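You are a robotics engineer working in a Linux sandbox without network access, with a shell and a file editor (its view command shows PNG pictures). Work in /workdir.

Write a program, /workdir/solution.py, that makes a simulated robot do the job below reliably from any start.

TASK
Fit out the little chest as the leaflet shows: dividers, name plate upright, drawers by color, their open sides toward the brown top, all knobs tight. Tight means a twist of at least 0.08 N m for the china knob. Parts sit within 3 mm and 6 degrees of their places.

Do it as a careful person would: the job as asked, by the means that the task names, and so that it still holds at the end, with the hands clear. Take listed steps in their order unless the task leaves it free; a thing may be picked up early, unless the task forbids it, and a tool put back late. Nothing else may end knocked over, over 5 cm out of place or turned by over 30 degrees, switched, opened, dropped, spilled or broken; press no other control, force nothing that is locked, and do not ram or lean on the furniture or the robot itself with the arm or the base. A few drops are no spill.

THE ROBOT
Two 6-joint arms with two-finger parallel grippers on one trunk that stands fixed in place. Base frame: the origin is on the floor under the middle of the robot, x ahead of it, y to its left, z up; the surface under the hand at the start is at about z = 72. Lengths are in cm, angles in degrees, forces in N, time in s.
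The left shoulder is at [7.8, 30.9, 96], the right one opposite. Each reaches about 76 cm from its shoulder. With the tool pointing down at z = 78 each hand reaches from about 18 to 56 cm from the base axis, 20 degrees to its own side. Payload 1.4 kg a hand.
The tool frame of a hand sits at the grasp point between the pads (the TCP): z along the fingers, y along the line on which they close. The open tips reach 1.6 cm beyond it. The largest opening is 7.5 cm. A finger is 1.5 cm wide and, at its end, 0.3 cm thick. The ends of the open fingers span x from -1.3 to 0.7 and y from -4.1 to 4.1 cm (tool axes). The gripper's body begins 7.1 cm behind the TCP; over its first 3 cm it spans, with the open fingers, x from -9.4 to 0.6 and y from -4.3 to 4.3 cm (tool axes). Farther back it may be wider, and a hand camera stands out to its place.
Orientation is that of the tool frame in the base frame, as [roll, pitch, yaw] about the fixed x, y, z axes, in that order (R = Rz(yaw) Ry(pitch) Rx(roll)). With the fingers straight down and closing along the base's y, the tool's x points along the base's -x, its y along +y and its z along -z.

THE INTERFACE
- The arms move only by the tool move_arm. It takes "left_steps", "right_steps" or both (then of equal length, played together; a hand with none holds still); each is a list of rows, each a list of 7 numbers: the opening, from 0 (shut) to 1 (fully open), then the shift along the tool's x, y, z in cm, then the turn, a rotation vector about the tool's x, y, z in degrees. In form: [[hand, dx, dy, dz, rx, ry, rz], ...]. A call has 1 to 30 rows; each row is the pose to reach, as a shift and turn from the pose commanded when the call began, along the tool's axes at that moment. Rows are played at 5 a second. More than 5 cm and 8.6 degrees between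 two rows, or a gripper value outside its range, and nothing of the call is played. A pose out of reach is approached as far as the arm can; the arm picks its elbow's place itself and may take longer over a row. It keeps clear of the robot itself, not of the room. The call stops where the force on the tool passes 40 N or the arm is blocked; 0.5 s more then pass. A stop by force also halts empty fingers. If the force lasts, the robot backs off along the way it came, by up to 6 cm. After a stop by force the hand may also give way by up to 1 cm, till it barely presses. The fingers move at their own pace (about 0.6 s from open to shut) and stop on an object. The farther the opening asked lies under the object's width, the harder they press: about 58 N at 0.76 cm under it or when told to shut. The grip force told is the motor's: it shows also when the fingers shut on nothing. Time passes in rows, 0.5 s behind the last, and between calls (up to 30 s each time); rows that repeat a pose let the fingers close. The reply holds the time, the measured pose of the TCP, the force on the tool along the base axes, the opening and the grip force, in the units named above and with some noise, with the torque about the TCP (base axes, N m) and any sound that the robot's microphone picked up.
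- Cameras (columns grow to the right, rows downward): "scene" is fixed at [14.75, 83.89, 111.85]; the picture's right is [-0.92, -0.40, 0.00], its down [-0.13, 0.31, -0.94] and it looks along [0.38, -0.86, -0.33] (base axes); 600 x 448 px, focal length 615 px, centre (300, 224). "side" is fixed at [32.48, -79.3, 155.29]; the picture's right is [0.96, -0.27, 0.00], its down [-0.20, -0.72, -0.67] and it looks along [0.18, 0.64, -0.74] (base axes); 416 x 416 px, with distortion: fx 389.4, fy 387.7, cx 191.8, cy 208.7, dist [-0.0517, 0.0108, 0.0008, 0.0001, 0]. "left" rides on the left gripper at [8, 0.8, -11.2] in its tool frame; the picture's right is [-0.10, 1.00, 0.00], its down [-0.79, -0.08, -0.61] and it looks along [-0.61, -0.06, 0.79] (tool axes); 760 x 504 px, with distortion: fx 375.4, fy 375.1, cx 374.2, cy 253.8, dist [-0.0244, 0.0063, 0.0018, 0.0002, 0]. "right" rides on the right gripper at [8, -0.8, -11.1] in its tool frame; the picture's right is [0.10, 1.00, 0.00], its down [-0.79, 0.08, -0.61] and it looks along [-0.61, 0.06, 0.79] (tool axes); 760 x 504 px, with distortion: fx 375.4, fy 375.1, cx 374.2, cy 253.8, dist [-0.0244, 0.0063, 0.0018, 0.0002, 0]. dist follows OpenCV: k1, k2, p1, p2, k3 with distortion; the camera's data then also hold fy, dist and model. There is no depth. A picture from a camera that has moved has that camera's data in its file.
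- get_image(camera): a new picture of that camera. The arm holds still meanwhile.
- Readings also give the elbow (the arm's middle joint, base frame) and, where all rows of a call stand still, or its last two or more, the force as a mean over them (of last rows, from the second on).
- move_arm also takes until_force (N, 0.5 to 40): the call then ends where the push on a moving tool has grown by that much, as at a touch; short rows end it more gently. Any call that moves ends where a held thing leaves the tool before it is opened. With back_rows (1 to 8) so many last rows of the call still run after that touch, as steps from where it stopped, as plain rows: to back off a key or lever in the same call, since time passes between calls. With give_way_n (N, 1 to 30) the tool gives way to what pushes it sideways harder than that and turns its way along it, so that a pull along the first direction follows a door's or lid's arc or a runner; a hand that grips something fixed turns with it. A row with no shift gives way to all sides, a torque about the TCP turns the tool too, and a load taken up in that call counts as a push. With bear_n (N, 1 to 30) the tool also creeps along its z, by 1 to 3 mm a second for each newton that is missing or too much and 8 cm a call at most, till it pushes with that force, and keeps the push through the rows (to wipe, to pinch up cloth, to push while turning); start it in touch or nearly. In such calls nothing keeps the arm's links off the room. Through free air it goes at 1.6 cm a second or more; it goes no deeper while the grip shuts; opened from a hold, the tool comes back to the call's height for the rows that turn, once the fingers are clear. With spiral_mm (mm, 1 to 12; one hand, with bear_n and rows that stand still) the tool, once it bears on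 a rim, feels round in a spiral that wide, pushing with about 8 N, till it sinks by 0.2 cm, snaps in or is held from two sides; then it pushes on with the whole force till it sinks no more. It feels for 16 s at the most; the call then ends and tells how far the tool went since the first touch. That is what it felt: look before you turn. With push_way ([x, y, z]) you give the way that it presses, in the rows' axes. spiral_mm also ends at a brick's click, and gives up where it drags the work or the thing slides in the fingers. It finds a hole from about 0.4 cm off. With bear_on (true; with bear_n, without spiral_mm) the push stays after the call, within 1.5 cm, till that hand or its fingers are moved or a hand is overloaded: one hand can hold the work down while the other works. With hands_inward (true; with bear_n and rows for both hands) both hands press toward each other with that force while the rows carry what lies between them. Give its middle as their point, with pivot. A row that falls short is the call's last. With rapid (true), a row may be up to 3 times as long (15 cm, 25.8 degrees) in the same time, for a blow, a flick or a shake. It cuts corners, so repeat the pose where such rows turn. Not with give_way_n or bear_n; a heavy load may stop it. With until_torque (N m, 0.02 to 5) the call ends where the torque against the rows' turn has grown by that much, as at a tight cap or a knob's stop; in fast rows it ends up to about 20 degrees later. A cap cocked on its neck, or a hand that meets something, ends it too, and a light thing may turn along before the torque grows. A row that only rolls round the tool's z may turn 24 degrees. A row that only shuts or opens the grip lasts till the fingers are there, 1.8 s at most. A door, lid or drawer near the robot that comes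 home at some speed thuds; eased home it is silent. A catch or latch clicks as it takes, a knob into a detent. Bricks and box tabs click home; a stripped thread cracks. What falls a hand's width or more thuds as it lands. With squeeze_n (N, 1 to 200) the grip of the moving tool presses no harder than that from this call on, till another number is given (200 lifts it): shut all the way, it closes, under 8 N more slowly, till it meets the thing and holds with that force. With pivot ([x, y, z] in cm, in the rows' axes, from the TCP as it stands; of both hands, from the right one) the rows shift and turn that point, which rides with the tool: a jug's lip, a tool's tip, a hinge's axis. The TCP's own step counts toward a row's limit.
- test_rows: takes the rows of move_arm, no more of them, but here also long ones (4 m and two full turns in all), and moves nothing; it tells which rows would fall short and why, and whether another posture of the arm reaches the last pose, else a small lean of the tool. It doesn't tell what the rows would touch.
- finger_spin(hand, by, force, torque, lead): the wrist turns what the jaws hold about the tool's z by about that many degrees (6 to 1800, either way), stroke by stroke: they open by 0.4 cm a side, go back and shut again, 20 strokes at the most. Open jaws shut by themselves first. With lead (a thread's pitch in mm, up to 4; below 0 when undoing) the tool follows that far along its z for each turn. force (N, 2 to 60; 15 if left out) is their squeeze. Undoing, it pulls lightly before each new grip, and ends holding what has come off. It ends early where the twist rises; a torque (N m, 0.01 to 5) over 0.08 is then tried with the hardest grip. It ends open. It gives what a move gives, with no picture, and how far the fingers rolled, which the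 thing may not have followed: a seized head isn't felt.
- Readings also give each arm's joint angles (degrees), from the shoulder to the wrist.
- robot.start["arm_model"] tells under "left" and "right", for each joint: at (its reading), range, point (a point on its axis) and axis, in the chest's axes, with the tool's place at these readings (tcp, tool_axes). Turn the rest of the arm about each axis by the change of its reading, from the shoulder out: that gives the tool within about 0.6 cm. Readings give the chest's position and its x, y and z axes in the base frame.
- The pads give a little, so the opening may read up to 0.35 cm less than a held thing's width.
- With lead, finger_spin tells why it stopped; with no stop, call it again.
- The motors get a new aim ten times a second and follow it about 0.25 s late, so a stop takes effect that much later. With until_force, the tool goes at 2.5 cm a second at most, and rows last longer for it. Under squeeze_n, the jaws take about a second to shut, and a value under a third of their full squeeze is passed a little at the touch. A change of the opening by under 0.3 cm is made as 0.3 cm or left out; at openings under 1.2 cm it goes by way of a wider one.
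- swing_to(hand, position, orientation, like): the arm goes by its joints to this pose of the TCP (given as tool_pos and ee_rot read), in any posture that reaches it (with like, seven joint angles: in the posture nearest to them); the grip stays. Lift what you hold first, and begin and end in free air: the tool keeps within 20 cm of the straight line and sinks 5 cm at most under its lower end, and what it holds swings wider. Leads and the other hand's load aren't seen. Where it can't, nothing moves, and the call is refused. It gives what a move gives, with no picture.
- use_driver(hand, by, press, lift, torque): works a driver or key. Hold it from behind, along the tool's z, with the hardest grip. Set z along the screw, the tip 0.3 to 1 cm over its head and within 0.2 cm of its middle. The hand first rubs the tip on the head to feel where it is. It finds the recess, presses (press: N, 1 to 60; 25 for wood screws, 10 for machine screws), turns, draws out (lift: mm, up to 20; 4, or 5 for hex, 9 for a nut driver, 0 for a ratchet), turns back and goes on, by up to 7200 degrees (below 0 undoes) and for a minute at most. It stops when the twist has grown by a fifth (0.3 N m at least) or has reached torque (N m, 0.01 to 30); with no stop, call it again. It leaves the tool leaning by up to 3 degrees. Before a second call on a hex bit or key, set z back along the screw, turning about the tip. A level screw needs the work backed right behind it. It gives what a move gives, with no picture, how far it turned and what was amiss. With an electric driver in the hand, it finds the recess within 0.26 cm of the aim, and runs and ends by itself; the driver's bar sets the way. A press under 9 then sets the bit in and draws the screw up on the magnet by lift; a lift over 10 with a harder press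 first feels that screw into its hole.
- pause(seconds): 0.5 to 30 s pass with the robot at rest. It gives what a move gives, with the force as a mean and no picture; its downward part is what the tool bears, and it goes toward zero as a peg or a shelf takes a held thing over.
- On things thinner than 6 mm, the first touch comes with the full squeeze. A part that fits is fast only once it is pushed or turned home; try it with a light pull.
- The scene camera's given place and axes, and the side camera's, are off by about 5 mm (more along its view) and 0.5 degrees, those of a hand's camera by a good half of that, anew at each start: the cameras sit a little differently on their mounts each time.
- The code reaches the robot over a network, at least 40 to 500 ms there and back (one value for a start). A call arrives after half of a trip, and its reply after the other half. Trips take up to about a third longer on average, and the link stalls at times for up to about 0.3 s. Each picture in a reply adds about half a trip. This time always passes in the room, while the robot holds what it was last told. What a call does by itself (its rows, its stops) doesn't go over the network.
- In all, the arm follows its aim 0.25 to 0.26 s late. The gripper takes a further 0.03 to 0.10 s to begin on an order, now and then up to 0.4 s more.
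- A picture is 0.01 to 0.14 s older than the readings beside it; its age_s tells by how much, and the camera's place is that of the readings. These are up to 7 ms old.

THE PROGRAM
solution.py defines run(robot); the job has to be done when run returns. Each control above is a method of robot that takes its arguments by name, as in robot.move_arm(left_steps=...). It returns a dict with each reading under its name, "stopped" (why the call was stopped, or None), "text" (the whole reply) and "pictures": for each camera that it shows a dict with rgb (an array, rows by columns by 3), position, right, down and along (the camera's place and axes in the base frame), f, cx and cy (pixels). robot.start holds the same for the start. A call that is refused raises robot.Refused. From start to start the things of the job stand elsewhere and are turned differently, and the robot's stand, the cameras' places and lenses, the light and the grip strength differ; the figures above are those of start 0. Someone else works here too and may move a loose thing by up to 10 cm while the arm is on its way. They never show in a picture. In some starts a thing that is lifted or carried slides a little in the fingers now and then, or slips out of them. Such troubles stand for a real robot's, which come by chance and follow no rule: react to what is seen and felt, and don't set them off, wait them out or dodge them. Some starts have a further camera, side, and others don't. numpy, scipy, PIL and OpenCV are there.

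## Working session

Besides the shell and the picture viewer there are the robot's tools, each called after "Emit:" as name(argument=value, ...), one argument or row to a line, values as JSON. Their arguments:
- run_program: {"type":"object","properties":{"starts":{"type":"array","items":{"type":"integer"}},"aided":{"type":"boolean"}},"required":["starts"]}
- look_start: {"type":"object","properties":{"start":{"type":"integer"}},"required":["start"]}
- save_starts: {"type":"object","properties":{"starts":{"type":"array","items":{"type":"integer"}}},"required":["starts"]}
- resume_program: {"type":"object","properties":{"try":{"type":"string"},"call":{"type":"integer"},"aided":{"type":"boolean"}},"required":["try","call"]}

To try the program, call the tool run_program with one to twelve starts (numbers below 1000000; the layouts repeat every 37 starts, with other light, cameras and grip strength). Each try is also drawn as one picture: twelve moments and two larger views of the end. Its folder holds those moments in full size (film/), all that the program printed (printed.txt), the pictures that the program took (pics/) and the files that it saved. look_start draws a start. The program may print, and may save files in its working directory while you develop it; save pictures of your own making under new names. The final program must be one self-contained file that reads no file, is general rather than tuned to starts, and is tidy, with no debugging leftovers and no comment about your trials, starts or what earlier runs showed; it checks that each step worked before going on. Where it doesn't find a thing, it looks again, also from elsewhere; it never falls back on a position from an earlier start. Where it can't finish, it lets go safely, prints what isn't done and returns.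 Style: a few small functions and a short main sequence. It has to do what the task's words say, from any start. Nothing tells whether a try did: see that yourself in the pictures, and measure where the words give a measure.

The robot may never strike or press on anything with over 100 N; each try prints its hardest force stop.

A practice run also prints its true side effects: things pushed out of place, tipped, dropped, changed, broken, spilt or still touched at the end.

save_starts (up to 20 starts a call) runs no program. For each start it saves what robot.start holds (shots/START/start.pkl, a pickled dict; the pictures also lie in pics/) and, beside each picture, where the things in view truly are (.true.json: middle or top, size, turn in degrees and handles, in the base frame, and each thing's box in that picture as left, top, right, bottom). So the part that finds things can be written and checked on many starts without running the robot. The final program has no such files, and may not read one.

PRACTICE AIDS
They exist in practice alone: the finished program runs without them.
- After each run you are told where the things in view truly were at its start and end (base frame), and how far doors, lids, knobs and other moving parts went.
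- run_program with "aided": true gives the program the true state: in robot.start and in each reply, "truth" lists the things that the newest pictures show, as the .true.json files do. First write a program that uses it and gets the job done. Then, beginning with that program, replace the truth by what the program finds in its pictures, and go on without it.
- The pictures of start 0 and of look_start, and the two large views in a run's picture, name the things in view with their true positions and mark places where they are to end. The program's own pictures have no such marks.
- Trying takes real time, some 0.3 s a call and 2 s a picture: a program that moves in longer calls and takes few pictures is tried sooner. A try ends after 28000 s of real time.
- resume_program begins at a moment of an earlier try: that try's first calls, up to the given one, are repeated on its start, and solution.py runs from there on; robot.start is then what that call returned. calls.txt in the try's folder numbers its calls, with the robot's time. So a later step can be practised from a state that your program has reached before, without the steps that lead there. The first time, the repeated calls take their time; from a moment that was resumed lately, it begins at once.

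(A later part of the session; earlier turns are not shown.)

```bash
cd /workdir; cat src/75_look.py; cat src/90_main.py; cat c5.py
```

```text
# ---------------------------------------------------------------- moving about and looking

TRAVEL = 87.5
CHEST_SPREAD = np.array([0.6, 0.6, 0.12, 0.3 * DEG, 0.3 * DEG, 1.5 * DEG])


def overhead(arm, pose):
    """The pose at the height for travel, drawn in toward the arm's base as far as the reach demands."""
    inward = unit((arm_base(arm.side) - pose)[:3, 3] * [1, 1, 0])
    poses = shift(*np.outer(np.arange(10), inward).T) @ shift(z=max(TRAVEL - pose[2, 3], 0)) @ pose
    return poses[np.minimum(arm.room(poses), 5 * DEG).argmax()]


def rise(arm):
    if arm.tool[2, 3] < TRAVEL - 1.5:
        arm.line(overhead(arm, arm.tool), step=2.5)


def park(arm):
    if norm((arm.tool - rest_pose(arm))[:3, 3]) > 4:
        rise(arm)
        arm.swing(rest_pose(arm))


def travel(bench, arm, pose):
    """Takes the arm to a pose over the top of all things, with the other arm out of the way."""
    for other in bench.arms:
        if other is not arm:
            park(other)
    rise(arm)
    arm.swing(overhead(arm, pose))
    if pose[2, 3] < TRAVEL:
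        arm.line(pose, step=2.5)


def view_options(bench, arm, target, points, *but):
    """Tool poses that show the points round a target, their costs, and the ways from the target to the camera."""
    yaws, pitches, tilts = np.arange(-180, 180, 15) * DEG, np.array([-10, 5, 20, 32]) * DEG, np.array([-20, 0, 20]) * DEG
    poses = np.vstack([viewing_poses(arm, target, distance, yaws, pitches, tilts) for distance in (22, 26, 32)])
    costs = reach_costs(arm, poses, 0) + penalty(poses[:, 2, 3], 83, 84.5)
    poses, costs = poses[np.isfinite(costs)], costs[np.isfinite(costs)]
    eyes = place(poses, arm.mount[:3, 3])
    hidden = 1 - np.mean([uncovered(eyes, point, bench.covers(*but)) for point in points], 0)
    costs += crowding_costs(bench, poses, 0) + 8 * hidden + (norm(eyes - target) - 22) / 4
    return poses, costs + bench.chance.uniform(0, 1, len(costs)), unit(eyes - target)


def look_closely(bench, part, earlier):
    """Two views of a part from nearby, of which one faces a broad side. They differ from each other and the earlier."""
    points = carry(part.pose, (part.shape.corners + part.shape.middle) / 2)
    choices = []
    for arm in bench.arms:
        poses, costs, ways = view_options(bench, arm, part.middle, points, part)
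        costs += sum(8 * np.maximum(0.4 - norm(ways - unit(view.eye - part.middle)), 0) for view in earlier)
        facing = 12 * np.maximum(0.6 - abs(ways @ part.pose[:3, 2 if part.kind is NAME_PLATE else 1]), 0)
        alike = 12 * np.maximum(0.65 - norm(ways[:, None] - ways), 0)
        rolls = arm.solve(poses)[:, 5]
        pairs = (costs + facing)[:, None] + costs + alike + 0.5 * abs(rolls[:, None] - rolls)
        if pairs.size:
            away = norm((arm.tool - part.pose)[:2, 3]) / 30
            choices.append((pairs.min() + away, arm, poses[list(np.unravel_index(pairs.argmin(), pairs.shape))]))
    if not choices:
        return []
    _, arm, poses = min(choices, key=lambda choice: choice[0])
    return [view_from(bench, arm, pose) for pose in poses]


def view_from(bench, arm, pose):
    rise(arm)
    arm.opening = 0.0
    travel(bench, arm, pose)
    return arm.look()


def view_of(bench, target):
    """A view of a point from wherever that is easiest."""
    options = [(arm, *view_options(bench, arm, target, [target + [0, 0, 4]])[:2]) for arm in bench.arms]
    arm, poses, costs = min(options, key=lambda one: one[2].min(initial=np.inf) + norm(one[0].tool[:3, 3] - target) / 15)
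    if not len(poses):
        raise Trouble("no hand can look there")
    return view_from(bench, arm, poses[costs.argmin()])


def search(bench, kind, near):
    """Looks over the table, the ground near a point first, till a loose part of the kind shows."""
    targets = np.c_[*grid(np.arange(22, 72, 11), np.arange(-55, 65, 13), [TABLE + 2])]
    targets = targets[bench.beyond(targets) < 7]
    views = []
    for some in np.array_split(targets[np.argsort(norm(targets - near))], len(targets) // 4):
        for target in some[np.argsort(some[:, 1])]:
            with contextlib.suppress(Trouble):
                views.append(view_of(bench, target))
        find_parts(bench, kind, views[-12:])
        if bench.loose(kind):
            return
    raise Trouble("it isn't in sight")


def settled(bench, kind, pose):
    """The pose, made level where the part stands upright, and with its lowest point on the ground if it is near that."""
    off = bench.off_boards(carry(pose, kind.shape.corners))
    even = off.min() > 0.5 or off.max() < -0.5
    if lean_of(pose) < (14 if even or kind.rails or kind is KNOBS else 4) * DEG:
        pose = standing(*place(pose, kind.spot), yaw_of(pose)) @ shift(*-np.array(kind.spot))
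    elif kind is KNOBS:
        pose = pose @ turn("z", np.arctan2(pose[2, 1], pose[2, 0]))
    lowest = carry(pose, kind.shape.points)[:, 2].min()
    level = BOARD if (off.max() < 0 if even else lowest > (TABLE + BOARD) / 2) else TABLE
    return shift(z=level - lowest) @ pose if lowest < level + 2 else pose


def locate(bench, kind, part=None):
    """Makes sure from nearby where a loose part of the kind is and which way round. If it is gone, searches it."""
    near, earlier = bench.chest.middle, []
    for attempt in range(5):
        if not bench.loose(kind):
            search(bench, kind, near)
        if part not in bench.parts:
            part = min(bench.loose(kind), key=lambda one: norm(one.middle - near) + 20 * one.tries)
        part.tries += 1
        views, near = look_closely(bench, part, earlier), part.middle
        earlier += views
        bench.parts.remove(part)
        fit = recognize(bench, kind, place(part.pose, kind.spot), views, kind.rests, [part.pose] if views else [])
        pose, vote = right_way_round(bench, kind, fit.pose, views)
        expected = norm(place(fit.pose, kind.shape.middle) - near) < 1
        if fit.quality > CLEAR - 0.07 * expected - 0.03 * attempt and vote > 1.1 - 0.15 * attempt:
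            part.pose = settled(bench, kind, pose)
            bench.parts.append(part)
            return part
        find_parts(bench, kind, views)
    raise Trouble("it can't be made out")


def see_chest(bench, view):
    """Updates the chest's pose from a view, also if it has been moved. The parts in it, which have some play,
    only guide the fit. As it has many like edges side by side, the fit is tried again from steps aside."""
    whole = filled(CHEST, [(part.seat, part.kind.shape) for part in bench.fitted()])
    covers = bench.covers(bench.chest, *bench.fitted())

    def best_of(poses, fits):
        levels = standing(poses[:, 0, 3], poses[:, 1, 3], TABLE, yaw_of(poses))
        fits += [fit_shape(whole, pose, view, CHEST_SPREAD, (9, 5, 3), covers, axes=pose @ shift(z=RIM)) for pose in levels]
        return max(fits, key=lambda fit: fit.evidence - 4 * fit.strain)

    def climb(fit):
        steps = np.arange(-4.5, 5)
        for _ in range(3):
            first = fit.pose
            for aside in (shift(x=0.27 * steps), shift(y=0.27 * steps), turn("z", steps[::3] * DEG)):
                fit = best_of(fit.pose @ aside, [fit])
            if norm((fit.pose - first)[:3, 3]) < 0.2:
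                break
        return fit

    rough = climb(best_of(bench.chest.pose[None], []))
    if rough.quality < 0.6:
        x, y, yaw = grid(np.arange(-9, 10, 3), np.arange(-9, 10, 3), np.arange(-50, 51, 5) * DEG)
        scans = [scan(whole, pose, view, 2, covers) for pose in bench.chest.pose @ standing(x, y, 0, yaw)]
        scans.sort(key=lambda found: -found[0])
        rough = climb(best_of(np.array([pose for _, pose in scans[:10]]), [rough]))
    fit = fit_shape(hidden_by(whole, CHEST), rough.pose, view, CHEST_SPREAD / [15, 15, 2, 1, 1, 3], (3, 2), covers)
    if fit.quality < 0.45:
        raise Trouble("the chest isn't where it was")
    bench.move_chest(fit.pose)
    return fit.quality


def find_chest(bench):
    """Looks where the chest is, and round about if it doesn't show there."""
    for target in bench.chest.middle + [(0, 0, 0), *circle(0, 0, 0, 7, 6)]:
        with contextlib.suppress(Trouble):
            if see_chest(bench, view_of(bench, target)) > 0.6:
                return


# ---------------------------------------------------------------- the job

@dataclass
class Step:
    """A step of the leaflet: its jobs, which are pairs of a kind and a seat, how a part is put in, and what ends it."""
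    jobs: list
    insert: Callable
    finish: Callable = check_home


CELLS = [shift(x * CELL_X, y * CELL_Y / 2) for y in (1, -1) for x in (-1, 0, 1)]
STEPS = [Step([(LONG, shift(z=FLOOR))], slide_divider),
         Step([(SHORT, standing(x * CELL_X / 2, 0, FLOOR, 90 * DEG)) for x in (-1, 1)], slide_divider),
         Step([(NAME_PLATE, shift(0, 6.85, RIM))], pin_plate),
         Step([(kind, shift(z=0.95) @ cell) for kind, cell in zip(DRAWERS, CELLS)], slide_drawer),
         Step([(KNOBS, shift(z=6.15) @ cell) for cell in CELLS], start_knob, tighten_knob)]


def open_jobs(bench, steps=STEPS):
    done = [part.seat for part in bench.fitted() if part.done] if bench else []
    return [(kind, seat) for step in steps for kind, seat in step.jobs if not any(seat is one for one in done)]


def take_stock(arms):
    for _ in range(3):
        chest, views, agreeing = calibrate(arms)
        if agreeing:
            break
    bench = Bench(arms, chest, find_boards(views))
    for kind in KINDS:
        find_parts(bench, kind, views)
    return bench


def fit_part(bench, kind, seat, insert):
    """Brings a part of the kind to its seat, by way of the table if it must be turned or change hands."""
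    part = None
    for _ in range(6):
        part = locate(bench, kind, part)
        move = plan_move(bench, part, bench.chest.pose @ seat)
        hold = pick_up(bench, part, move)
        if move.final:
            try:
                insert(hold)
            except Trouble:
                if not hold.fell_home:
                    raise
            hold.let_go()
            part.seat, part.pose = seat, bench.chest.pose @ seat
            return part
        set_down(hold, move.goal)
    raise Trouble("it doesn't come to lie so that it can be fitted")


def do_step(bench, step):
    """Tries the step's jobs in turn till all are done."""
    for _ in range(6):
        bring_chest(bench, open_jobs(bench))
        for kind, seat in open_jobs(bench, [step]):
            try:
                seated = [part for part in bench.fitted() if part.seat is seat]
                part = seated[0] if seated else fit_part(bench, kind, seat, step.insert)
                step.finish(bench, part)
                part.done = True
            except (Trouble, ValueError) as trouble:
                print(f"{kind.name}: {trouble}")
                bench.strayed.add(kind)
                recover(bench)
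        if not open_jobs(bench, [step]):
            return
    raise Trouble("a step can't be finished")


def run(robot):
    arms, bench = [Arm(robot, "right"), Arm(robot, "left")], None
    try:
        bench = take_stock(arms)
        for step in STEPS:
            do_step(bench, step)
    except (Trouble, ValueError) as trouble:
        print("Stopped:", trouble)
    for arm in arms:
        with contextlib.suppress(Trouble):
            park(arm)
    missing = [kind.name for kind, _ in open_jobs(bench)]
    print("Not done: " + ", ".join(missing) if missing else "The chest is fitted out.")
from dl import *
import time,sys
K={k.name:k for k in KINDS}
def bench_of(d,parts):
    b=Bench([],parts[0][1],d['cps'][0]['boards'])
    for n,pose,seat,half in parts[1:]:
        b.parts.append(Part(K[n] if n in K else Kind('rails',(LONG if half>6 else SHORT).rails),pose,seat,seat is not None))
    return b
if __name__=='__main__':
    d=load('040_start128')
    for i in list(range(32,46))+[52]:
        e=d['log'][i]; v=view_of(d,e); b=bench_of(d,e['parts']); t=time.time()
        try: q=see_chest(b,v)
        except Trouble: q=0
        print(i,round(q,2),b.chest.pose[:2,3],round(yaw_of(b.chest.pose)/DEG),'%.1fs'%(time.time()-t))
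def arms_of(d):
    arms=[]
    for h in ('right','left'):
        a=Arm.__new__(Arm); a.name=h; a.side=1 if h=='left' else -1; a.errors,a.mount,a.read_mount=d['arms'][h]; a.failed=[]; a.white=d['white'][h]
        a.joints=a.aim=a.solve(rest_pose(a)); arms.append(a)
    return arms
def mdesc(m):
    g=m.grip.pose; return '%s w%.1f slant%d lean%d room%d -> %s %s l%d'%(m.arm.name,m.grip.width,round(np.arccos(np.clip(-g[2,2],-1,1))/DEG),round(to_twist(invert(m.part@g)@m.tool)[3]/DEG),m.arm.room(m.tool)/DEG,'SEAT' if m.final else 'stand',m.goal[:2,3].round(1),lean_of(m.goal)/DEG)
def chain(b,p,seat):
    out=[]; pose=p.pose
    try:
        for _ in range(5):
            m=plan_move(b,p,b.chest.pose@seat); out.append(mdesc(m)); p.pose=m.goal
            if m.final: break
    except Trouble as e: out.append('FAIL')
    p.pose=pose; return ' | '.join(out)
```

```bash
cd /workdir; cat src/20_vision.py src/60_find.py
```

```text
# ---------------------------------------------------------------- pictures and edge fitting

NO_BOXES = np.zeros((0, 2, 3))
COLOR_AXES = np.float32([[1 / 3, 1, 0.5], [1 / 3, -1, 0.5], [1 / 3, 0, -1]])
PAINT_SPREAD = np.float32([0.25, 0.06, 0.08])
FINGER_OUTSIDE = np.array([[0.61, 0.295, 1.45], [0.61, 0.75, -1.1], [0.61, 1.21, -2.2], [0.61, 2.134, -4.4]])
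FINGER_INSIDE = np.array([[0.3, 0.01, 1.65], [-0.514, 0.01, 1.6], [-1.144, 0.0, 0.9], [-1.929, 0.01, 0.0],
                          [-3.113, 0.095, -1.3], [-4.366, 0.178, -2.7]])
FINGER_TIP = np.array([[0.61, 0.05, 1.56], [0.61, 0.16, 1.56]])


def on_finger(points, side, gap):
    return (np.asarray(points) + [0, gap / 2, 0]) * [1, side, 1]


class Shape:
    """Points along a thing's edges with the pieces of edge they stand for, and boxes that fill it, in its own axes."""

    def __init__(self, lines, boxes=NO_BOXES, step=0.25):
        points, tangents = [], []
        for line in lines:
            for a, b in itertools.pairwise(np.array(line, float)):
                count = max(1, round(norm(b - a) / step))
                points.append(a + np.outer((np.arange(count) + 0.5) / count, b - a))
                tangents.append(np.tile((b - a) / count, (count, 1)))
        self.points, self.tangents = np.vstack(points), np.vstack(tangents)
        self.boxes = np.sort(np.array(boxes, float), axis=1)
        low, high = self.points.min(0), self.points.max(0)
        self.middle, self.radius = (low + high) / 2, norm(high - low) / 2

    @property
    def bounds(self):
        return np.array([self.boxes[:, 0].min(0), self.boxes[:, 1].max(0)])

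    @property
    def corners(self):
        return np.c_[*grid(*self.bounds.T)]

    def edges(self, eye):
        """The edge points that the thing itself doesn't hide from the eye, and their pieces of edge."""
        seen = ~behind(self.points, eye, self.boxes)
        return self.points[seen], self.tangents[seen]


def behind(points, eye, boxes):
    """Which points one of the boxes hides from the eye."""
    enter, leave = 0.0, 1.0
    for axis in range(3):
        ray = eye[axis] - points[:, axis] + 1e-9
        first = (boxes[:, :1, axis] + 0.01 - points[:, axis]) / ray
        second = (boxes[:, 1:, axis] - 0.01 - points[:, axis]) / ray
        enter, leave = np.maximum(enter, np.minimum(first, second)), np.minimum(leave, np.maximum(first, second))
    return (leave > enter).any(0)


def uncovered(points, eye, covers):
    """Which points lie behind none of the covers, which are pairs of a pose and boxes."""
    seen = np.ones(len(points), bool)
    for pose, boxes in covers:
        local = carry(invert(pose), np.vstack([points, eye]))
        seen &= ~behind(local[:-1], local[-1], boxes)
    return seen


def finger_shape(gap, step=0.15):
    lines = [on_finger(line, side, gap) for side in (-1, 1) for line in (FINGER_OUTSIDE, FINGER_INSIDE, FINGER_TIP)]
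    return Shape(lines, step=step)


class View:
    """A picture without distortion, the camera's pose, and the mask of what the gripper leaves free."""

    def __init__(self, picture, camera, white=0.0):
        self.focal = np.array([picture["f"], picture.get("fy", picture["f"])])
        self.centre = np.array([picture["cx"], picture["cy"]])
        lens = np.c_[np.r_[np.diag(self.focal), [[0, 0]]], [*self.centre, 1]]
        bend = np.array(picture.get("dist", np.zeros(5)), float)
        self.straight = cv2.undistort(np.ascontiguousarray(picture["rgb"]), lens, bend)
        self.free = cv2.erode((self.straight.max(2) > 0).astype(np.uint8), np.ones((7, 7)), borderValue=0)
        self.camera, self.white = camera, white

    @property
    @lru_cache(maxsize=5)
    def rgb(self):
        return cv2.GaussianBlur(self.straight.astype(np.float32), (0, 0), 0.6)

    def mask_gripper(self, tool, gap):
        root = [[0.61, 2.7, -5.3], [0.61, 2.8, -7.5], [0.61, 0, -7.5], [-8.6, 0.3, -7.5]]
        finger = np.vstack([FINGER_TIP, FINGER_OUTSIDE, root, FINGER_INSIDE[::-1]])
        body = [[0.8, -7, -6.1], [0.8, 7, -6.1], [2, 7, -10.5], [2, -7, -10.5]]
        hidden = np.zeros_like(self.free)
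        for outline in (on_finger(finger, -1, gap), on_finger(finger, 1, gap), np.array(body)):
            cv2.fillPoly(hidden, [self.project(carry(tool, outline)).round().astype(np.int32)], 1)
        self.free[cv2.dilate(hidden, np.ones((7, 7))) > 0] = 0

    @property
    def eye(self):
        return self.camera[:3, 3]

    def tones(self, rgb):
        """Brightness, redness and yellowness on a log scale, as against the table's."""
        return np.log(rgb + 8) @ COLOR_AXES - np.float32(self.white)

    def tones_at(self, points):
        return self.tones(self.sample(self.rgb, self.project(points)))

    def likeness(self, paint):
        """How much more each pixel is like the paint than like the table, from 0 to 1."""
        tones = self.tones(self.rgb)
        like, like_table = (np.exp(-0.5 * np.square(one / PAINT_SPREAD).sum(2)) for one in (tones - np.float32(paint), tones))
        return np.maximum(like - like_table, 0) * self.free

    def project(self, points):
        local = (points - self.eye) @ self.camera[:3, :3]
        return local[..., :2] / np.maximum(local[..., 2:], 0.5) * self.focal + self.centre

    def on_level(self, pixels, height):
        """The points at a height that the pixels show."""
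        flat = (pixels - self.centre) / self.focal
        rays = np.concatenate([flat, np.ones_like(flat[..., :1])], -1) @ self.camera[:3, :3].T
        return self.eye + rays * (height - self.eye[2]) / np.minimum(rays[..., 2:], -1e-3)

    def sample(self, image, pixels):
        """The image's values at an array of pixels; zero outside the picture."""
        rows = np.asarray(pixels, np.float32).reshape(-1, 2)
        padded = np.resize(rows, (len(rows) // 1024 + 1, 1024, 2))
        values = cv2.remap(image, padded, None, cv2.INTER_LINEAR)
        return values.reshape(-1, *image.shape[2:])[:len(rows)].reshape(pixels.shape[:-1] + image.shape[2:])

    def shows(self, points, covers=()):
        return (self.sample(self.free, self.project(points)) > 0) & uncovered(points, self.eye, covers)

    def find_edges(self, points, tangents, reach):
        """Across each point: the normal, the pixel of the likeliest edge within reach, how clear that edge is,
        and the point's share of the outline."""
        pixels = self.project(points)
        pieces = self.project(points + tangents) - pixels
        along = unit(pieces)
        normals = along[:, ::-1] * [-1, 1]
        offsets = np.arange(-reach - 1, reach + 1.1, 0.5)
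        across = pixels[:, None] + normals[:, None] * offsets[:, None]
        profile = sum(self.sample(self.rgb, across + step * along[:, None]) for step in (-1, 0, 1)) / 3
        slope = norm(profile[:, 2:] - profile[:, :-2])
        before, here, after = slope[:, :-2], slope[:, 1:-1], slope[:, 2:]
        peaks = (here > before) & (here >= after) & (here > 3) & (self.sample(self.free, across[:, 2:-2]) > 0)
        places = offsets[2:-2] + 0.25 * peaks * (before - after) / np.where(peaks, before - 2 * here + after, -1)
        merit = peaks * np.minimum(here, 25) * np.exp(-0.5 * (places / (0.6 * reach)) ** 2)
        best = np.arange(len(points)), merit.argmax(1)
        clear = peaks[best] * np.minimum(here[best] / 14, 1)
        return normals, pixels + normals * places[best][:, None], clear, np.minimum(norm(pieces) / 4, 2)

    @lru_cache(maxsize=4)
    def edge_maps(self, shrink):
        """Of the shrunk picture, for each of 8 directions: how well an edge that runs this way shows nearby."""
        small, free = (cv2.resize(image, None, fx=1 / shrink, fy=1 / shrink, interpolation=cv2.INTER_AREA)
                       for image in (np.sqrt(self.rgb + 10), self.free.astype(np.float32)))
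        slope = cv2.Sobel(small, -1, 1, 0) + 1j * cv2.Sobel(small, -1, 0, 1)
        doubled = (slope ** 2).sum(2)
        size, angle = np.sqrt(abs(doubled)), np.angle(doubled)
        strength = np.minimum(size / 4, 1) * size / (cv2.dilate(size, np.ones((3, 3))) + 0.01) * (free > 0.99)
        maps = []
        for way in range(8):
            match = np.maximum(-np.cos(angle - way * np.pi / 4), 0) ** 4
            near = cv2.GaussianBlur(cv2.dilate((strength * match).astype(np.float32), np.ones((3, 3))), (0, 0), 1.0)
            maps.append(np.pad((near - 0.6 * cv2.blur(near, (21, 21)) - 0.1) * free, 1).astype(np.float16))
        return np.array(maps)


def scan(shape, pose, view, radius, covers=()):
    """Slides a shape over the view, by a radius in cm at most. Gives its best score and the pose that has it."""
    middle = place(pose, shape.middle)
    scale = view.focal[0] / max((middle - view.eye) @ view.camera[:3, 2], 5)
    shrink = int(np.clip(shape.radius * scale / 28 + 0.5, 1, 6))
    maps = view.edge_maps(shrink)
    points, tangents = shape.edges(place(invert(pose), view.eye))
    seen = uncovered(carry(pose, points), view.eye, covers)
    points, tangents = carry(pose, points[seen]), tangents[seen] @ pose[:3, :3].T
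    pixels = view.project(points)
    along = view.project(points + tangents) - pixels
    ways = np.round(np.arctan2(along[:, 1], along[:, 0]) * 8 / np.pi).astype(int) % 8
    reach = int(radius * scale / shrink / 2) + 1
    steps = 2 * np.arange(-reach, reach + 1)
    columns, rows = np.round((pixels.T + 0.5) / shrink + 0.5).astype(int)[:, :, None] + steps
    looked_up = maps[ways[:, None, None], rows.clip(0, maps.shape[1] - 1)[:, :, None],
                     columns.clip(0, maps.shape[2] - 1)[:, None]]
    scores = np.tensordot(norm(along), looked_up, 1) / (norm(along).sum() + 1)
    row, column = np.unravel_index(scores.argmax(), scores.shape)
    moved = view.on_level(view.project(middle) + shrink * steps[[column, row]], middle[2])
    return scores.max(), shift(*moved - middle) @ pose


@dataclass
class Fit:
    pose: np.ndarray
    quality: float
    count: float
    strain: float = 0.0

    @property
    def evidence(self):
        return (self.quality - 0.4) * self.count - self.strain


def match_edges(shape, frame, inner, view, reach, covers):
    """The shape's visible edge points in the frame's axes, and the edges that the view has near them."""
    pose = frame @ inner
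    points, tangents = shape.edges(place(invert(pose), view.eye))
    seen = view.shows(carry(pose, points), covers)
    found = view.find_edges(carry(pose, points[seen]), tangents[seen] @ pose[:3, :3].T, reach)
    return view, carry(inner, points[seen]), *found


def edge_errors(frame, view, points, normals, targets):
    """How far the edges lie from the projected points, and how that changes with a twist of the frame."""
    to_camera = invert(view.camera) @ frame
    local = carry(to_camera, points)
    pull = normals * view.focal / local[:, 2:]
    pull = np.c_[pull, -(pull * local[:, :2]).sum(1) / local[:, 2]] @ to_camera[:3, :3]
    return ((targets - view.project(carry(frame, points))) * normals).sum(1), np.c_[pull, np.cross(points, pull)]


def fit_shape(shape, pose, view, spread, reaches=(8, 5, 3, 2), covers=(), anchor=None, axes=None):
    """Moves a shape onto the edges in a view. The spread tells how far it may lie from the anchor,
    along and about the given axes. Both are the first pose unless they are given."""
    anchor = pose if anchor is None else anchor
    axes = anchor if axes is None else axes
    inner = invert(axes) @ anchor
    frame = pose @ invert(inner)
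    stiffness = np.diag(1 / np.square(spread))
    for reach in reaches:
        *match, clear, shares = match_edges(shape, frame, inner, view, reach, covers)
        if shares.sum() < 6:
            return Fit(pose, 0.0, 0)
        for _ in range(2):
            errors, slopes = edge_errors(frame, *match)
            weighted = slopes.T * clear * shares / (1 + (4 * errors / reach) ** 2)
            back = stiffness @ to_twist(invert(frame) @ axes)
            frame = frame @ from_twist(np.linalg.solve(weighted @ slopes + stiffness, weighted @ errors + back))
    strain = np.square(to_twist(invert(axes) @ frame) / spread).sum() / 2
    return Fit(frame @ inner, np.average(clear * (abs(errors) < 1), weights=shares), shares.sum(), strain)


def best_fit(shape, poses, view, spread, tries=20, **options):
    """The best fit from the poses, and from chance poses near the best one while that isn't clear."""
    options.setdefault("anchor", poses[0])
    best = max((fit_shape(shape, pose, view, spread, **options) for pose in poses), key=lambda fit: fit.evidence)
    chance = np.random.default_rng(0)
    for _ in range(tries):
        if best.quality > 0.92:
            break
        centre = shift(*place(best.pose, shape.middle))
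        steps = chance.normal(size=7)
        sight = centre[:3, 3] - view.eye
        twist = np.r_[norm(sight) * 0.007 * steps[:3] + sight * 0.03 * steps[3], np.median(spread[3:]) * steps[4:] / 2]
        fit = fit_shape(shape, centre @ from_twist(twist) @ invert(centre) @ best.pose, view, spread, **options)
        best = max(best, fit, key=lambda fit: fit.evidence)
    return best


def table_color(views):
    """The commonest color in the views."""
    colors = np.vstack([view.tones(view.rgb[::4, ::4][view.free[::4, ::4] > 0]) + view.white for view in views])
    common = np.median(colors, 0)
    for _ in range(6):
        common = colors[norm((colors - common) / PAINT_SPREAD) < 1].mean(0)
    return common


def loose(cm, degrees):
    """A spread that is the same along all axes."""
    return np.array([cm] * 3 + [degrees * DEG] * 3)


# ---------------------------------------------------------------- finding things

STEP = 0.5
MAP_X, MAP_Y = np.meshgrid(np.arange(5, 85, STEP), np.arange(-70, 80, STEP), indexing="ij")
BOARD_PAINT = (0.1, 0.09, 0.25)
CLEAR, DOUBTFUL = 0.68, 0.5


def mosaics(views, paint, heights):
    """Maps of how like the paint the views show each place, at each of the heights."""
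    points = np.stack(np.broadcast_arrays(MAP_X, MAP_Y, np.reshape(heights, (-1, 1, 1))), -1).astype(np.float32)
    sums = np.zeros(points.shape[:-1] + (2,), np.float32)
    for view in views:
        nearness = (1 + np.square(points - view.eye).sum(-1, keepdims=True) / 30 ** 2) ** -3
        sums += nearness * view.sample(np.dstack([view.likeness(paint), view.free]), view.project(points))
    return sums[..., 0] / (sums[..., 1] + 0.005)


def find_boards(views):
    """The poses of the two boards on which the parts were laid out."""
    wood = np.minimum(2 * mosaics(views, BOARD_PAINT, BOARD)[0], 1)
    around = np.stack(np.meshgrid(*[np.arange(-22, 22.1, STEP)] * 2, indexing="ij"), -1)
    yaws = np.arange(180) * DEG
    outlines = (off_board(turn("z", yaw), around) for yaw in yaws)
    scores = np.array([cv2.filter2D(wood, -1, -np.sin(out.clip(-3, 3) * np.pi / 3)) for out in outlines])
    boards = []
    for _ in range(2):
        way, *cell = np.unravel_index(scores.argmax(), scores.shape)
        boards.append(standing(MAP_X[*cell], MAP_Y[*cell], TABLE, yaws[way]))
        scores[:, np.hypot(MAP_X - MAP_X[*cell], MAP_Y - MAP_Y[*cell]) < 22] = 0
    return boards


def paint_spots(bench, kind, views):
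    """Points at which the views agree in showing the kind's paint, the clearest first."""
    heights = TABLE + np.array([1.5, 2.7, 4.2, 5.7] + [7.3, 9, 10.6] * (kind in bench.strayed))
    maps = np.array([cv2.GaussianBlur(one, (0, 0), min(kind.shape.radius, 4) * 0.3 / STEP)
                     for one in mosaics(views, kind.paint, heights)])
    best = maps.max(0)
    best -= cv2.blur(best, (int(4 * kind.shape.radius / STEP),) * 2)
    best *= np.clip((14 - bench.beyond(np.dstack([MAP_X, MAP_Y]))) / 10, 0, 1)
    peaks = (best == cv2.dilate(best, np.ones((5, 5)))) & (best > 0.02)
    return np.c_[MAP_X[peaks], MAP_Y[peaks], heights[maps.argmax(0)[peaks]]][np.argsort(-best[peaks])]


def best_views(views, point, radius, covers, count=4):
    """The views that show most of what lies around the point, and from nearest."""
    around = point + min(radius, 4) * np.array(circle(0, 0, 0, 1, 8) + [(0, 0, 0)] * 4)
    merits = np.array([(view.shows(around, covers).mean() - 0.5) / norm(view.eye - point) ** 2 for view in views])
    return [views[index] for index in np.argsort(-merits)[:count] if merits[index] > 0]


def fit_upright(shape, pose, view, spread, covers, **options):
    """A fit whose spread is given in the room's axes: sideways, in height, in lean and in turn."""
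    spread = np.array(spread)[[0, 0, 1, 2, 2, 3]] * [1, 1, 1, DEG, DEG, DEG]
    return fit_shape(shape, pose, view, spread, covers=covers, axes=shift(*place(pose, shape.middle)), **options)


def merge_fits(shape, fits, views, prior):
    """One pose from a fit in each view: the mean turn, where the lines of sight meet."""
    weights = np.array([max(fit.quality - 0.5, 0.01) ** 2 for fit in fits])
    middles = [place(fit.pose, shape.middle) for fit in fits]
    sights = [unit(middle - view.eye) for middle, view in zip(middles, views)]
    across = [weight * (np.eye(3) - 0.98 * np.outer(sight, sight)) for weight, sight in zip(weights, sights)]
    pull = np.diag([0, 0, 0.03 * weights.sum()])
    middle = np.linalg.solve(sum(across) + pull, sum(map(np.dot, across, middles)) + pull @ place(prior, shape.middle))
    pose = shift(*middle)
    pose[:3, :3] = Rotation.from_matrix([fit.pose[:3, :3] for fit in fits]).mean(weights).as_matrix()
    return pose @ shift(*-shape.middle)


def paint_match(kind, pose, views, covers):
    """How well the views show the kind's paint on the first box of its shape, from 0 to 1."""
    low, high = kind.shape.boxes[0]
    cube = np.c_[*grid(*[np.linspace(0, 1, 2 + round(size / 0.5)) for size in high - low])]
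    skin = carry(pose, low + (high - low) * cube[(cube % 1 == 0).sum(1) == 1])
    tones = np.vstack([view.tones_at(skin)[view.shows(skin, [*covers, (pose, kind.shape.boxes)])] for view in views])
    return np.exp(-(norm((np.median(tones, 0) - kind.paint) / PAINT_SPREAD) / 5.5) ** 4) if len(tones) else 0.0


def fit_in_views(kind, pose, views, covers):
    """Fits a part to all the views at once. Wrong paint lowers the quality."""
    shape = kind.resting
    for spread in ((0.7, 0.4, 6, 6), (0.4, 0.3, 4, 4)):
        pose = merge_fits(shape, [fit_upright(shape, pose, view, spread, covers) for view in views], views, pose)
    fits = [fit_upright(shape, pose, view, (0.2, 0.15, 1.5, 1.5), covers, reaches=(4, 3, 2)) for view in views]
    counts = np.array([fit.count for fit in fits]) + 1e-6
    quality = np.average([fit.quality for fit in fits], weights=counts) * paint_match(kind, pose, views, covers)
    return Fit(pose, quality * min(counts.sum() / 30 / shape.radius, 1), counts.sum(), sum(fit.strain for fit in fits))


def recognize(bench, kind, spot, views, rests, guesses=()):
    """The best fit of the kind near a spot, in whichever of the ways it rests there."""
    covers, shape = bench.covers(), kind.resting
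    poses = [shift(*spot[:2] - place(rest, kind.spot)[:2], bench.ground(kind, spot)) @ rest for rest in rests]
    firsts = list(guesses)
    for view in views[:2]:
        scans = sorted((scan(shape, pose, view, shape.radius * 0.7, covers) for pose in poses), key=lambda one: -one[0])
        fits = [fit_upright(shape, pose, view, (1, 0.4, 8, 8), covers) for _, pose in scans[:8 + len(rests) // 100]]
        firsts += [fit.pose for fit in sorted(fits, key=lambda fit: -fit.evidence)[:3]]
    fits = [fit_in_views(kind, pose, views, covers) for pose in firsts]
    leans = lean_of(np.array([*rests, *guesses]))
    fits = [fit for fit in fits if vacant(bench, kind, place(fit.pose, shape.middle))
            and abs(lean_of(fit.pose) - leans).min() < 14 * DEG]
    return max(fits, key=lambda fit: fit.evidence, default=Fit(poses[0], 0.0, 0))


def vacant(bench, kind, point):
    """Whether a loose part of the kind can be at the point, as no known thing is."""
    ground = bench.ground(kind, point)
    return point[2] > ground - 2 and bench.clearance(np.array([[*point[:2], ground + 1.5]]))[0] > 0.1


def any_rests(shape):
    """Poses on the ground that are turned every way."""
    poses = from_twist(np.c_[np.zeros((1500, 3)), Rotation.random(1500, 0).as_rotvec()])
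    return shift(z=-carry(poses, shape.points)[..., 2].min(1)) @ poses


def find_parts(bench, kind, views):
    """Adds the missing parts of a kind to the bench, as far as the views show them."""
    spots = [spot for spot in paint_spots(bench, kind, views)[:30] if vacant(bench, kind, spot)]
    tries, doubtful = [(spot, kind.rests) for spot in spots], []
    if kind in bench.strayed and kind.shape in (DRAWER, PLATE):
        tries += [(spot, any_rests(kind.shape)) for spot in spots[:3]]
    for spot, rests in tries:
        while len(bench.known(kind)) < kind.count and vacant(bench, kind, spot):
            fit = recognize(bench, kind, spot, best_views(views, spot, kind.shape.radius, bench.covers()), rests)
            if fit.quality < CLEAR + 0.05:
                doubtful += [fit] if fit.quality > DOUBTFUL else []
                break
            bench.parts.append(Part(kind, fit.pose))
    for fit in sorted(doubtful, key=lambda fit: -fit.evidence):
        if len(bench.known(kind)) < kind.count and vacant(bench, kind, place(fit.pose, kind.shape.middle)):
            bench.parts.append(Part(kind, fit.pose))


def open_side_vote(view, pose, covers):
    """Above 0 if the view shows that a drawer is open toward its y. The inside is darker than the walls' edges,
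    and its shade changes from top to bottom, as the grain of the closed side doesn't."""
    eye = place(invert(pose), view.eye)
    side = np.sign(eye[1])
    facing = side * unit(eye - [0, 2.2 * side, 2.5])[1]
    face = carry(pose, np.c_[*grid(np.arange(-23, 24) * 0.1, [2.2 * side], np.arange(38) * 0.1)])
    seen = view.shows(face, [*covers, (pose, DRAWER.boxes)])
    tones = np.ma.array(view.tones_at(face)[:, 0], mask=~seen).reshape(47, 38)
    inside = tones[5:-5, 8:]
    steps = np.ma.hstack([tones[0, 8:] - inside[0], tones[-1, 8:] - inside[-1], tones[5:-5, 2] - inside[:, 0]])
    if steps.count() < 30:
        return 0.0
    hollow = steps.mean() + (inside.T - inside.mean(1)).std()
    return side * np.clip((hollow - 0.22) / 0.06, -2, 2) * seen.mean() * np.clip((facing - 0.2) / 0.25, 0, 1)


@cache
def word_pattern():
    drawn = cv2.putText(np.zeros((60, 260), np.uint8), "COLORS", (10, 45), cv2.FONT_HERSHEY_TRIPLEX, 1.5, 255, 3)
    x, y, width, height = cv2.boundingRect(drawn)
    word = np.float32(drawn[y - 8:y + height + 8, x:x + width])
    word = cv2.GaussianBlur(cv2.resize(word, (64, 16), interpolation=cv2.INTER_AREA), (0, 0), 0.8)
    return word - word.mean(1, keepdims=True)


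def word_area(view, pose, covers):
    """The shades where a plate's word would be, less the mean of each line, and how well that place shows, from 0 to 1."""
    y, x = grid(np.arange(11.5, -12, -1) * 0.05, np.arange(-37.5, 38) * 0.05)
    points = carry(pose, np.c_[x, y, np.ones_like(x)])
    shades = view.tones_at(points)[:, 0].reshape(24, 76)
    faced = unit(place(invert(pose), view.eye))[2] > 0.35
    return shades - shades.mean(1, keepdims=True), view.shows(points, covers).mean() * faced


def word_vote(view, pose, covers):
    """Above 0 if the view shows that the plate's word stands upright toward its y."""
    shades, shown = word_area(view, pose, covers)
    upright, reverse = (cv2.matchTemplate(one.copy(), word_pattern(), cv2.TM_CCOEFF_NORMED).max()
                        for one in (shades, shades[::-1, ::-1]))
    return 5 * (upright - reverse) * shown


def right_way_round(bench, kind, pose, views):
    """The pose, turned round or over if the views show that, and how clearly they show it."""
    vote, covers = {DRAWER: open_side_vote, PLATE: word_vote}.get(kind.shape), bench.covers()
    if vote is None:
        return pose, np.inf
    sights = [(view, fit_upright(kind.shape, pose, view, (0.3, 0.2, 2, 2), covers).pose, covers) for view in views]
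    if kind is NAME_PLATE and kind in bench.strayed:
        contrasts = [shades[:, 8:-8].std() for shades, shown in itertools.starmap(word_area, sights) if shown > 0.9]
        if max(contrasts, default=1) < 0.07:
            return pose @ tipped("x", 180, 1), np.inf
    total = sum(itertools.starmap(vote, sights))
    return pose @ turn("z", np.pi * (total < 0)), abs(total)
```

```bash
cd /workdir; cat src/40_shapes.py src/45_parts.py src/55_bench.py
```

```text
# ---------------------------------------------------------------- the things' shapes

RIM = 5.2
FLOOR = 0.6
CELL_X, CELL_Y = 5.9, 5.1


def rectangle(x0, x1, y0, y1, z):
    return [(x0, y0, z), (x1, y0, z), (x1, y1, z), (x0, y1, z), (x0, y0, z)]


def circle(x, y, z, radius, corners=12):
    radius /= np.cos(np.pi / corners)
    return [(x + radius * np.cos(a), y + radius * np.sin(a), z) for a in np.linspace(0, 2 * np.pi, corners + 1)]


def chest_shape():
    """The chest lies on its back; the origin is under the middle of its cavity, y points to the brown top."""
    lines = [rectangle(-9.8, 9.8, -6.05, 8.25, RIM), rectangle(-10.4, 10.4, 8.3, 9.15, 5.8)]
    boxes = [[(-9.8, -7.65, 0), (9.8, 8.25, FLOOR)], [(-10.4, 8.3, 0), (10.4, 9.15, 5.8)],
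             [(-9.8, -6.05, 0), (9.8, -5.15, RIM)], [(-9.8, 5.15, 0), (9.8, 8.25, RIM)]]
    for side in (-1, 1):
        boxes.append([(side * 8.9, -6.05, 0), (side * 9.8, 8.25, RIM)])
        lines += [[(side * 9.8, -6.05, 0), (side * 9.8, -6.05, RIM)], [(side * 10.4, 9.15, 0), (side * 10.4, 9.15, 5.8)]]
        for a, b in ((-4.85, -0.31), (0.31, 4.85)):
            boxes.append([(side * 8.6, a, 0), (side * 9.8, b, RIM)])
            lines += [[(side * 8.6, a, z), (side * 8.6, b, z)] for z in (FLOOR, RIM)]
        for a, b in ((-8.6, -3.26), (-2.64, 2.64), (3.26, 8.6)):
            boxes.append([(a, side * 4.85, 0), (b, side * 5.85, RIM)])
            lines += [[(a, side * 4.85, z), (b, side * 4.85, z)] for z in (FLOOR, RIM)]
        grooves = [(side * 8.6, y) for y in (-0.31, 0.31)] + [(x, side * 4.85) for x in (-3.26, -2.64, 2.64, 3.26)]
        lines += [[(x, y, FLOOR), (x, y, RIM)] for x, y in grooves]
    return Shape(lines, boxes, step=0.3)


def divider_shape(half, notches, notches_up):
    """A divider stands on its origin's level and runs along x. The short edges across it count manifold,
    as they alone place it when it is seen edge-on."""
    edge, other = (4.4, 0) if notches_up else (0, 4.4)
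    outline = [(-half, other), (-half, edge)]
    for x in notches:
        outline += [(x - 0.31, edge), (x - 0.31, 2.2), (x + 0.31, 2.2), (x + 0.31, edge)]
    outline += [(half, edge), (half, other), (-half, other)]
    lines = [[(x, y, z) for x, z in outline] for y in (-0.25, 0.25)]
    lines += 5 * [[(x, -0.2, z), (x, 0.2, z)] for x, z in outline[:-1]]
    ends = np.array([x for x, z in outline if z == edge]).reshape(-1, 2)
    boxes = [[(-half, -0.25, 2.2), (half, 0.25, other)]] + [[(a, -0.25, edge), (b, 0.25, other)] for a, b in ends]
    return Shape(lines, boxes, step=0.2)


def plate_shape():
    """The plate's origin is under its middle, y points to the top of its word."""
    lines = [line for z in (0.02, 1.0) for side in (-1, 1)
             for line in ([(-2.5, side, z), (2.5, side, z)], [(2.7 * side, -0.8, z), (2.7 * side, 0.8, z)])]
    lines += [circle(x, 0, 1, 0.29, 8) for x in (-2.1, 2.1)]
    return Shape(lines, [[(-2.7, -1, 0), (2.7, 1, 1)]], step=0.15)


def drawer_shapes():
    """A drawer's front alone, the whole drawer, and that with the inner edges of its open side.
    It stands on its origin's level with its front up, y points to its open side."""
    front = [line for z in (4.29, 5.17) for side in (-1, 1) for line in (
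        [(-2.6, 2.42 * side, z), (2.6, 2.42 * side, z)], [(2.82 * side, -2.2, z), (2.82 * side, 2.2, z)])]
    body = [rectangle(-2.56, 2.56, -2.2, 2.2, 0)] + [[(x, y, 0), (x, y, 4.25)] for x in (-2.56, 2.56) for y in (-2.2, 2.2)]
    hollow = [[(-2.25, 2.2, 4.2), (-2.25, 2.2, 0.33), (2.25, 2.2, 0.33), (2.25, 2.2, 4.2)]]
    boxes = [[(-2.82, -2.42, 4.29), (2.82, 2.42, 5.17)], [(-2.56, -2.2, 0), (2.56, 2.2, 4.3)],
             [(-0.3, -0.3, 5), (0.3, 0.3, 6.2)]]
    return Shape(front, boxes), Shape(front + body, boxes), Shape(front + body + hollow, boxes)


class KnobShape(Shape):
    """A knob stands on its origin. It is a turned body, so its outline depends on the eye."""
    RADII = np.array([0, 0.3, 0.8, 0.62, 0.62, 1.0, 1.15, 1.13, 0.8, 0])
    HEIGHTS = np.array([0, 0, 0, 0.5, 0.95, 1.15, 1.45, 1.93, 2.3, 2.4])

    def __init__(self):
        super().__init__([[(0, 0, 0), (0, 0, 2.8)]], [[(-1, -1, 1), (1, 1, 2.4)], [(-0.7, -0.7, 0), (0.7, 0.7, 1)]])
        way = np.arange(32) * np.pi / 16
        outward = np.c_[np.cos(way), np.sin(way), 0 * way]
        self.rings = self.RADII[:, None, None] * outward + self.HEIGHTS[:, None, None] * [0, 0, 1]
        self.points = self.rings[:, ::4].reshape(-1, 3)
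        self.around = np.cross([0, 0, np.pi / 16], self.rings)
        self.upward = np.diff(self.rings, axis=0) / 2

    def edges(self, eye):
        facing = (np.cross(self.around[2], self.upward) * (eye - self.rings[1:])).sum(2) > 0
        on_ring = facing[:-1] != facing[1:]
        on_ring[:2] |= facing[0]
        on_ring[6] |= unit(eye)[2] > 0.65
        on_ring[2:4] = False
        on_band = (facing != np.roll(facing, 1, axis=1)) & (self.RADII[1:] * self.RADII[:-1] > 0)[:, None]
        starts, pieces = self.rings[:-1][on_band], self.upward[on_band]
        points = np.vstack([self.rings[1:-1][on_ring], starts + 0.5 * pieces, starts + 1.5 * pieces])
        tangents = np.vstack([self.around[1:-1][on_ring], pieces, pieces])
        rises = (self.HEIGHTS[:, None] - points[:, 2]) / (eye[2] - points[:, 2] + 1e-9)
        crossings = points[:, :2] + rises[..., None] * (eye - points)[:, :2]
        hidden = ((rises > 1e-6) & (norm(crossings) < self.RADII[:, None] - 0.02)).any(0)
        return points[~hidden], tangents[~hidden]


def rail_shape(divider):
    """The rails on a board between which a divider stands at first."""
    half = divider.bounds[1, 0] - 1
    return Shape([rectangle(-half, half, -1.15, 1.15, 1.35)], [[(-half, -1.15, 0), (half, 1.15, 1.35)]])


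def hidden_by(cover, shape):
    """The shape, with the cover standing round it."""
    both = copy.copy(shape)
    both.boxes = np.unique(np.vstack([shape.boxes, cover.boxes]), axis=0)
    return both


def filled(chest, seats):
    """The chest's shape with the parts in it, which are pairs of a seat and a shape. Knobs only hide edges."""
    whole = copy.copy(chest)
    for seat, shape in seats:
        whole.boxes = np.vstack([whole.boxes, np.sort(carry(seat, shape.boxes), axis=1)])
        if shape is not KNOB:
            shown = FRONT if shape is DRAWER else shape
            whole.points = np.vstack([whole.points, carry(seat, shown.points[::2])])
            whole.tangents = np.vstack([whole.tangents, shown.tangents[::2] @ seat[:3, :3].T])
    return whole


CHEST = chest_shape()
LONG_DIVIDER = divider_shape(8.85, (-2.95, 2.95), True)
SHORT_DIVIDER = divider_shape(5.1, (0,), False)
PLATE = plate_shape()
FRONT, DRAWER, OPEN_DRAWER = drawer_shapes()
KNOB = KnobShape()


# ---------------------------------------------------------------- the kinds of parts

@dataclass(eq=False)
class Grip:
    """The tool's pose in a part's axes, the width that it holds, and what it costs to carry and to fit a part so."""
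    pose: np.ndarray
    width: float
    cost: float
    fitting_cost: float


@dataclass(eq=False)
class Kind:
    """What like parts share. Rests are the ways in which one may be found, stands those in which it may be set down,
    and twins the turns that change nothing for its use. The spot is where its paint shows."""
    name: str
    shape: Shape
    paint: tuple = ()
    spot: tuple = ()
    rests: list = ()
    stands: list = ()
    twins: list = (np.eye(4),)
    grips: list = ()
    count: int = 1
    rails: Shape = None

    @property
    def resting(self):
        """The shape as it shows on the table."""
        return hidden_by(self.rails, self.shape) if self.rails else self.shape


@dataclass(eq=False)
class Part:
    """A thing on the table. Once it is fitted, its seat is its pose in the chest's axes.
    It is done when it has been found home or tight there. `tries` counts how often it has been chosen."""
    kind: Kind
    pose: np.ndarray
    seat: np.ndarray = None
    done: bool = False
    tries: int = 0

    @property
    def shape(self):
        return self.kind.resting if self.seat is None else self.kind.shape

    @property
    def middle(self):
        return place(self.pose, self.kind.shape.middle)


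def tipped(axis, degrees, lift):
    return shift(z=lift) @ turn(axis, degrees * DEG)


def turned(poses, step, end=180):
    """The poses, each turned about the upright in steps of so many degrees."""
    return [turn("z", yaw * DEG) @ pose for pose in poses for yaw in range(0, end, step)]


def grips_at(point, width, yaws, slants, fitting=None):
    """Grips that have the middle of the pads at the point or, at some cost, just short of it. A slanted grip tilts
    about the line on which the fingers close. `fitting` has the costs of the slants with which a part can be fitted."""
    return [Grip(pointing_down(*point, yaw * DEG, slant * DEG) @ shift(0.3, 0, -0.8 - short), width,
                 min(abs(slant) / 30, 1) + 5 * short, np.inf if short else (fitting or {}).get(slant, np.inf))
            for yaw in yaws for slant in slants for short in (0, 0.35)]


def divider_kind(name, shape, count):
    fitting = {0: 0, 11: 0.7, 22: 2, -20: 3}
    grips = grips_at((shape.bounds[0, 0] + 2.6, 0, 3.2), 0.5, [0], fitting, fitting)
    return Kind(name, shape, (-0.38, 0.18, 0.41), (0, 0, 3), turned([UPRIGHT], 5), turned([UPRIGHT], 20),
                turned([UPRIGHT], 180, 360), grips, count, rail_shape(shape))


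def drawer_kind(color, paint):
    lying = [tipped("x", 87, 2.2), tipped("x", -87, 2.2), tipped("y", 87, 2.55), tipped("y", -87, 2.55)]
    rests = turned([UPRIGHT], 10) + turned([tipped("x", 16, 0), tipped("y", 16, 0)], 15, 360) + turned(lying[::2], 12, 360)
    slants, fitting = (0, 11, 22, -20, 45, -43, 70, -70, 90, -90, 110, -110), {0: 0, 11: 0.3, 22: 2}
    grips = grips_at((0, 0, 4.9), 4.9, (0, 180), slants, fitting) + grips_at((0, 0, 4.9), 5.7, (90, 270), slants, fitting)
    grips += grips_at((0, 0, 1.5), 5.15, (90, 270), (80, -80, 115, -115, 140, -140))
    grips += grips_at((0, 0, 0.3), 4.4, (0, 180), (90, -90, 135, -135))
    stands = turned([UPRIGHT], 30, 360) + turned(lying, 60, 360)
    return Kind(color + " drawer", DRAWER, paint, (0, 0, 5), rests, stands, grips=grips)


def plate_kind():
    rests = turned([UPRIGHT], 10) + turned([tipped("x", 18, 0), tipped("y", 14, 0)], 15, 360)
    slants = (0, 11, 25, -15)
    grips = grips_at((0, 0, 1), 2.0, (0, 180), slants) + grips_at((0, 0, 1), 5.4, (90, 270), slants, {0: 0, 11: 0.5})
    for height, slant in ((1, 45), (0.5, 90), (0, 135)):
        grips += grips_at((0, 0, height), 5.4, (90, 270), (slant, -slant))
    stands = turned([UPRIGHT], 30, 360) + turned([tipped("x", 90, 1), tipped("x", -90, 1)], 60, 360)
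    return Kind("name plate", PLATE, (-0.72, -0.02, -0.09), (0, 0, 1), rests, stands, grips=grips)


def knob_kind():
    """With a slant of 11 degrees the wrist stays above the knob as the hand turns it."""
    rests = [UPRIGHT, tipped("x", 180, 2.4)] + turned([tipped("y", 74, 0.7)], 20, 360)
    stands = rests[:2] + turned([tipped("y", 74, 0.75), tipped("y", 100, 1.5)], 40, 360)
    grips = (grips_at((0, 0, 1.75), 2.3, [0], (11, -15, 30, -33, 42, 58, -58, 74, -74, 90, -90), {11: 0})
             + grips_at((0, 0, 1.25), 2.3, [0], (140, -138, 148, -150, 164, -162, 180)))
    return Kind("knob", KNOB, (0.33, -0.03, -0.03), (0, 0, 1.8), rests, stands, turned([UPRIGHT], 20, 360), grips, 6)


def chest_kind():
    walls = [((x, y, RIM - 1), (90, 270)) for x in (-9.2, 9.2) for y in (-2.5, 2.5)]
    walls += [((x, -5.45, RIM - 1), (0, 180)) for x in (-5.9, 0, 5.9)]
    grips = [grip for point, yaws in walls for grip in grips_at(point, 1.2, yaws, (0, 15), {0: 0, 15: 0})]
    grips += grips_at((0, 8.72, 6.25), 0.85, (0, 180), [0], {0: 20})
    return Kind("chest", CHEST, grips=grips)


UPRIGHT = np.eye(4)
DRAWER_PAINTS = {"red": (-0.72, 0.78, 0.41), "yellow": (-0.36, 0.2, 0.87), "green": (-0.26, -0.12, 0.1),
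                 "pink": (0.0, 0.2, 0.07), "teal": (-0.6, -0.47, -0.36), "grey": (-0.62, -0.02, -0.12)}
DRAWERS = [drawer_kind(color, paint) for color, paint in DRAWER_PAINTS.items()]
LONG = divider_kind("long divider", LONG_DIVIDER, 1)
SHORT = divider_kind("short divider", SHORT_DIVIDER, 2)
NAME_PLATE, KNOBS, FRAME = plate_kind(), knob_kind(), chest_kind()
KINDS = [*DRAWERS, LONG, SHORT, NAME_PLATE, KNOBS]


# ---------------------------------------------------------------- what stands on the table

BOARD_HALF = np.array([14, 11])


def off_board(board, points):
    """How far outside a board the points lie."""
    return (abs((points[..., :2] - board[:2, 3]) @ board[:2, :2]) - BOARD_HALF).max(-1)


class Bench:
    """The arms, and all that is known to be on the table.
    A part of one of the `strayed` kinds may lie in any way, and on the chest too."""

    def __init__(self, arms, chest, boards):
        self.arms, self.boards = arms, boards
        self.chest = Part(FRAME, chest)
        self.parts = [self.chest]
        self.hold = None
        self.strayed = set()
        self.chance = np.random.default_rng(0)
        corners = np.array(rectangle(-BOARD_HALF[0], BOARD_HALF[0], -BOARD_HALF[1], BOARD_HALF[1], 0))
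        self.outline = ConvexHull(carry(np.array(boards), corners).reshape(-1, 3)[:, :2]).equations

    def known(self, kind):
        return [part for part in self.parts if part.kind is kind]

    def loose(self, kind):
        return [part for part in self.known(kind) if part.seat is None]

    def fitted(self):
        return [part for part in self.parts if part.seat is not None]

    def move_chest(self, pose):
        self.chest.pose = pose
        for part in self.fitted():
            part.pose = pose @ part.seat

    def covers(self, *but):
        return [(part.pose, part.shape.boxes) for part in self.parts if part not in but]

    def off_boards(self, points):
        return np.min([off_board(board, points) for board in self.boards], 0)

    def level(self, points):
        return np.where(self.off_boards(points) < 0, BOARD, TABLE)

    def ground(self, kind, point):
        """The height on which a loose part of the kind would lie at the point."""
        x, y, _ = place(invert(self.chest.pose), point)
        on_chest = kind in self.strayed and abs(x) < 9.8 and -6 < y < 9.1
        return TABLE + RIM + 0.7 if on_chest else self.level(point)

    def beyond(self, points):
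        """How far the points lie outside the ground that the two boards span."""
        return (points[..., :2] @ self.outline[:, :2].T + self.outline[:, 2]).max(-1)

    def clearance(self, points, *but):
        """How far the points are from the things on the table, up to 3 cm."""
        room = np.full(points.shape[:-1], 3.0)
        for part in self.parts:
            if part not in but:
                near = outside(part.middle + np.outer([-1, 1], [part.shape.radius + 3] * 3), points) < 0
                local = carry(invert(part.pose), points[near])
                for box in [part.shape.bounds] if part.seat is None else part.shape.boxes:
                    room[near] = np.minimum(room[near], outside(box, local))
        return room
```

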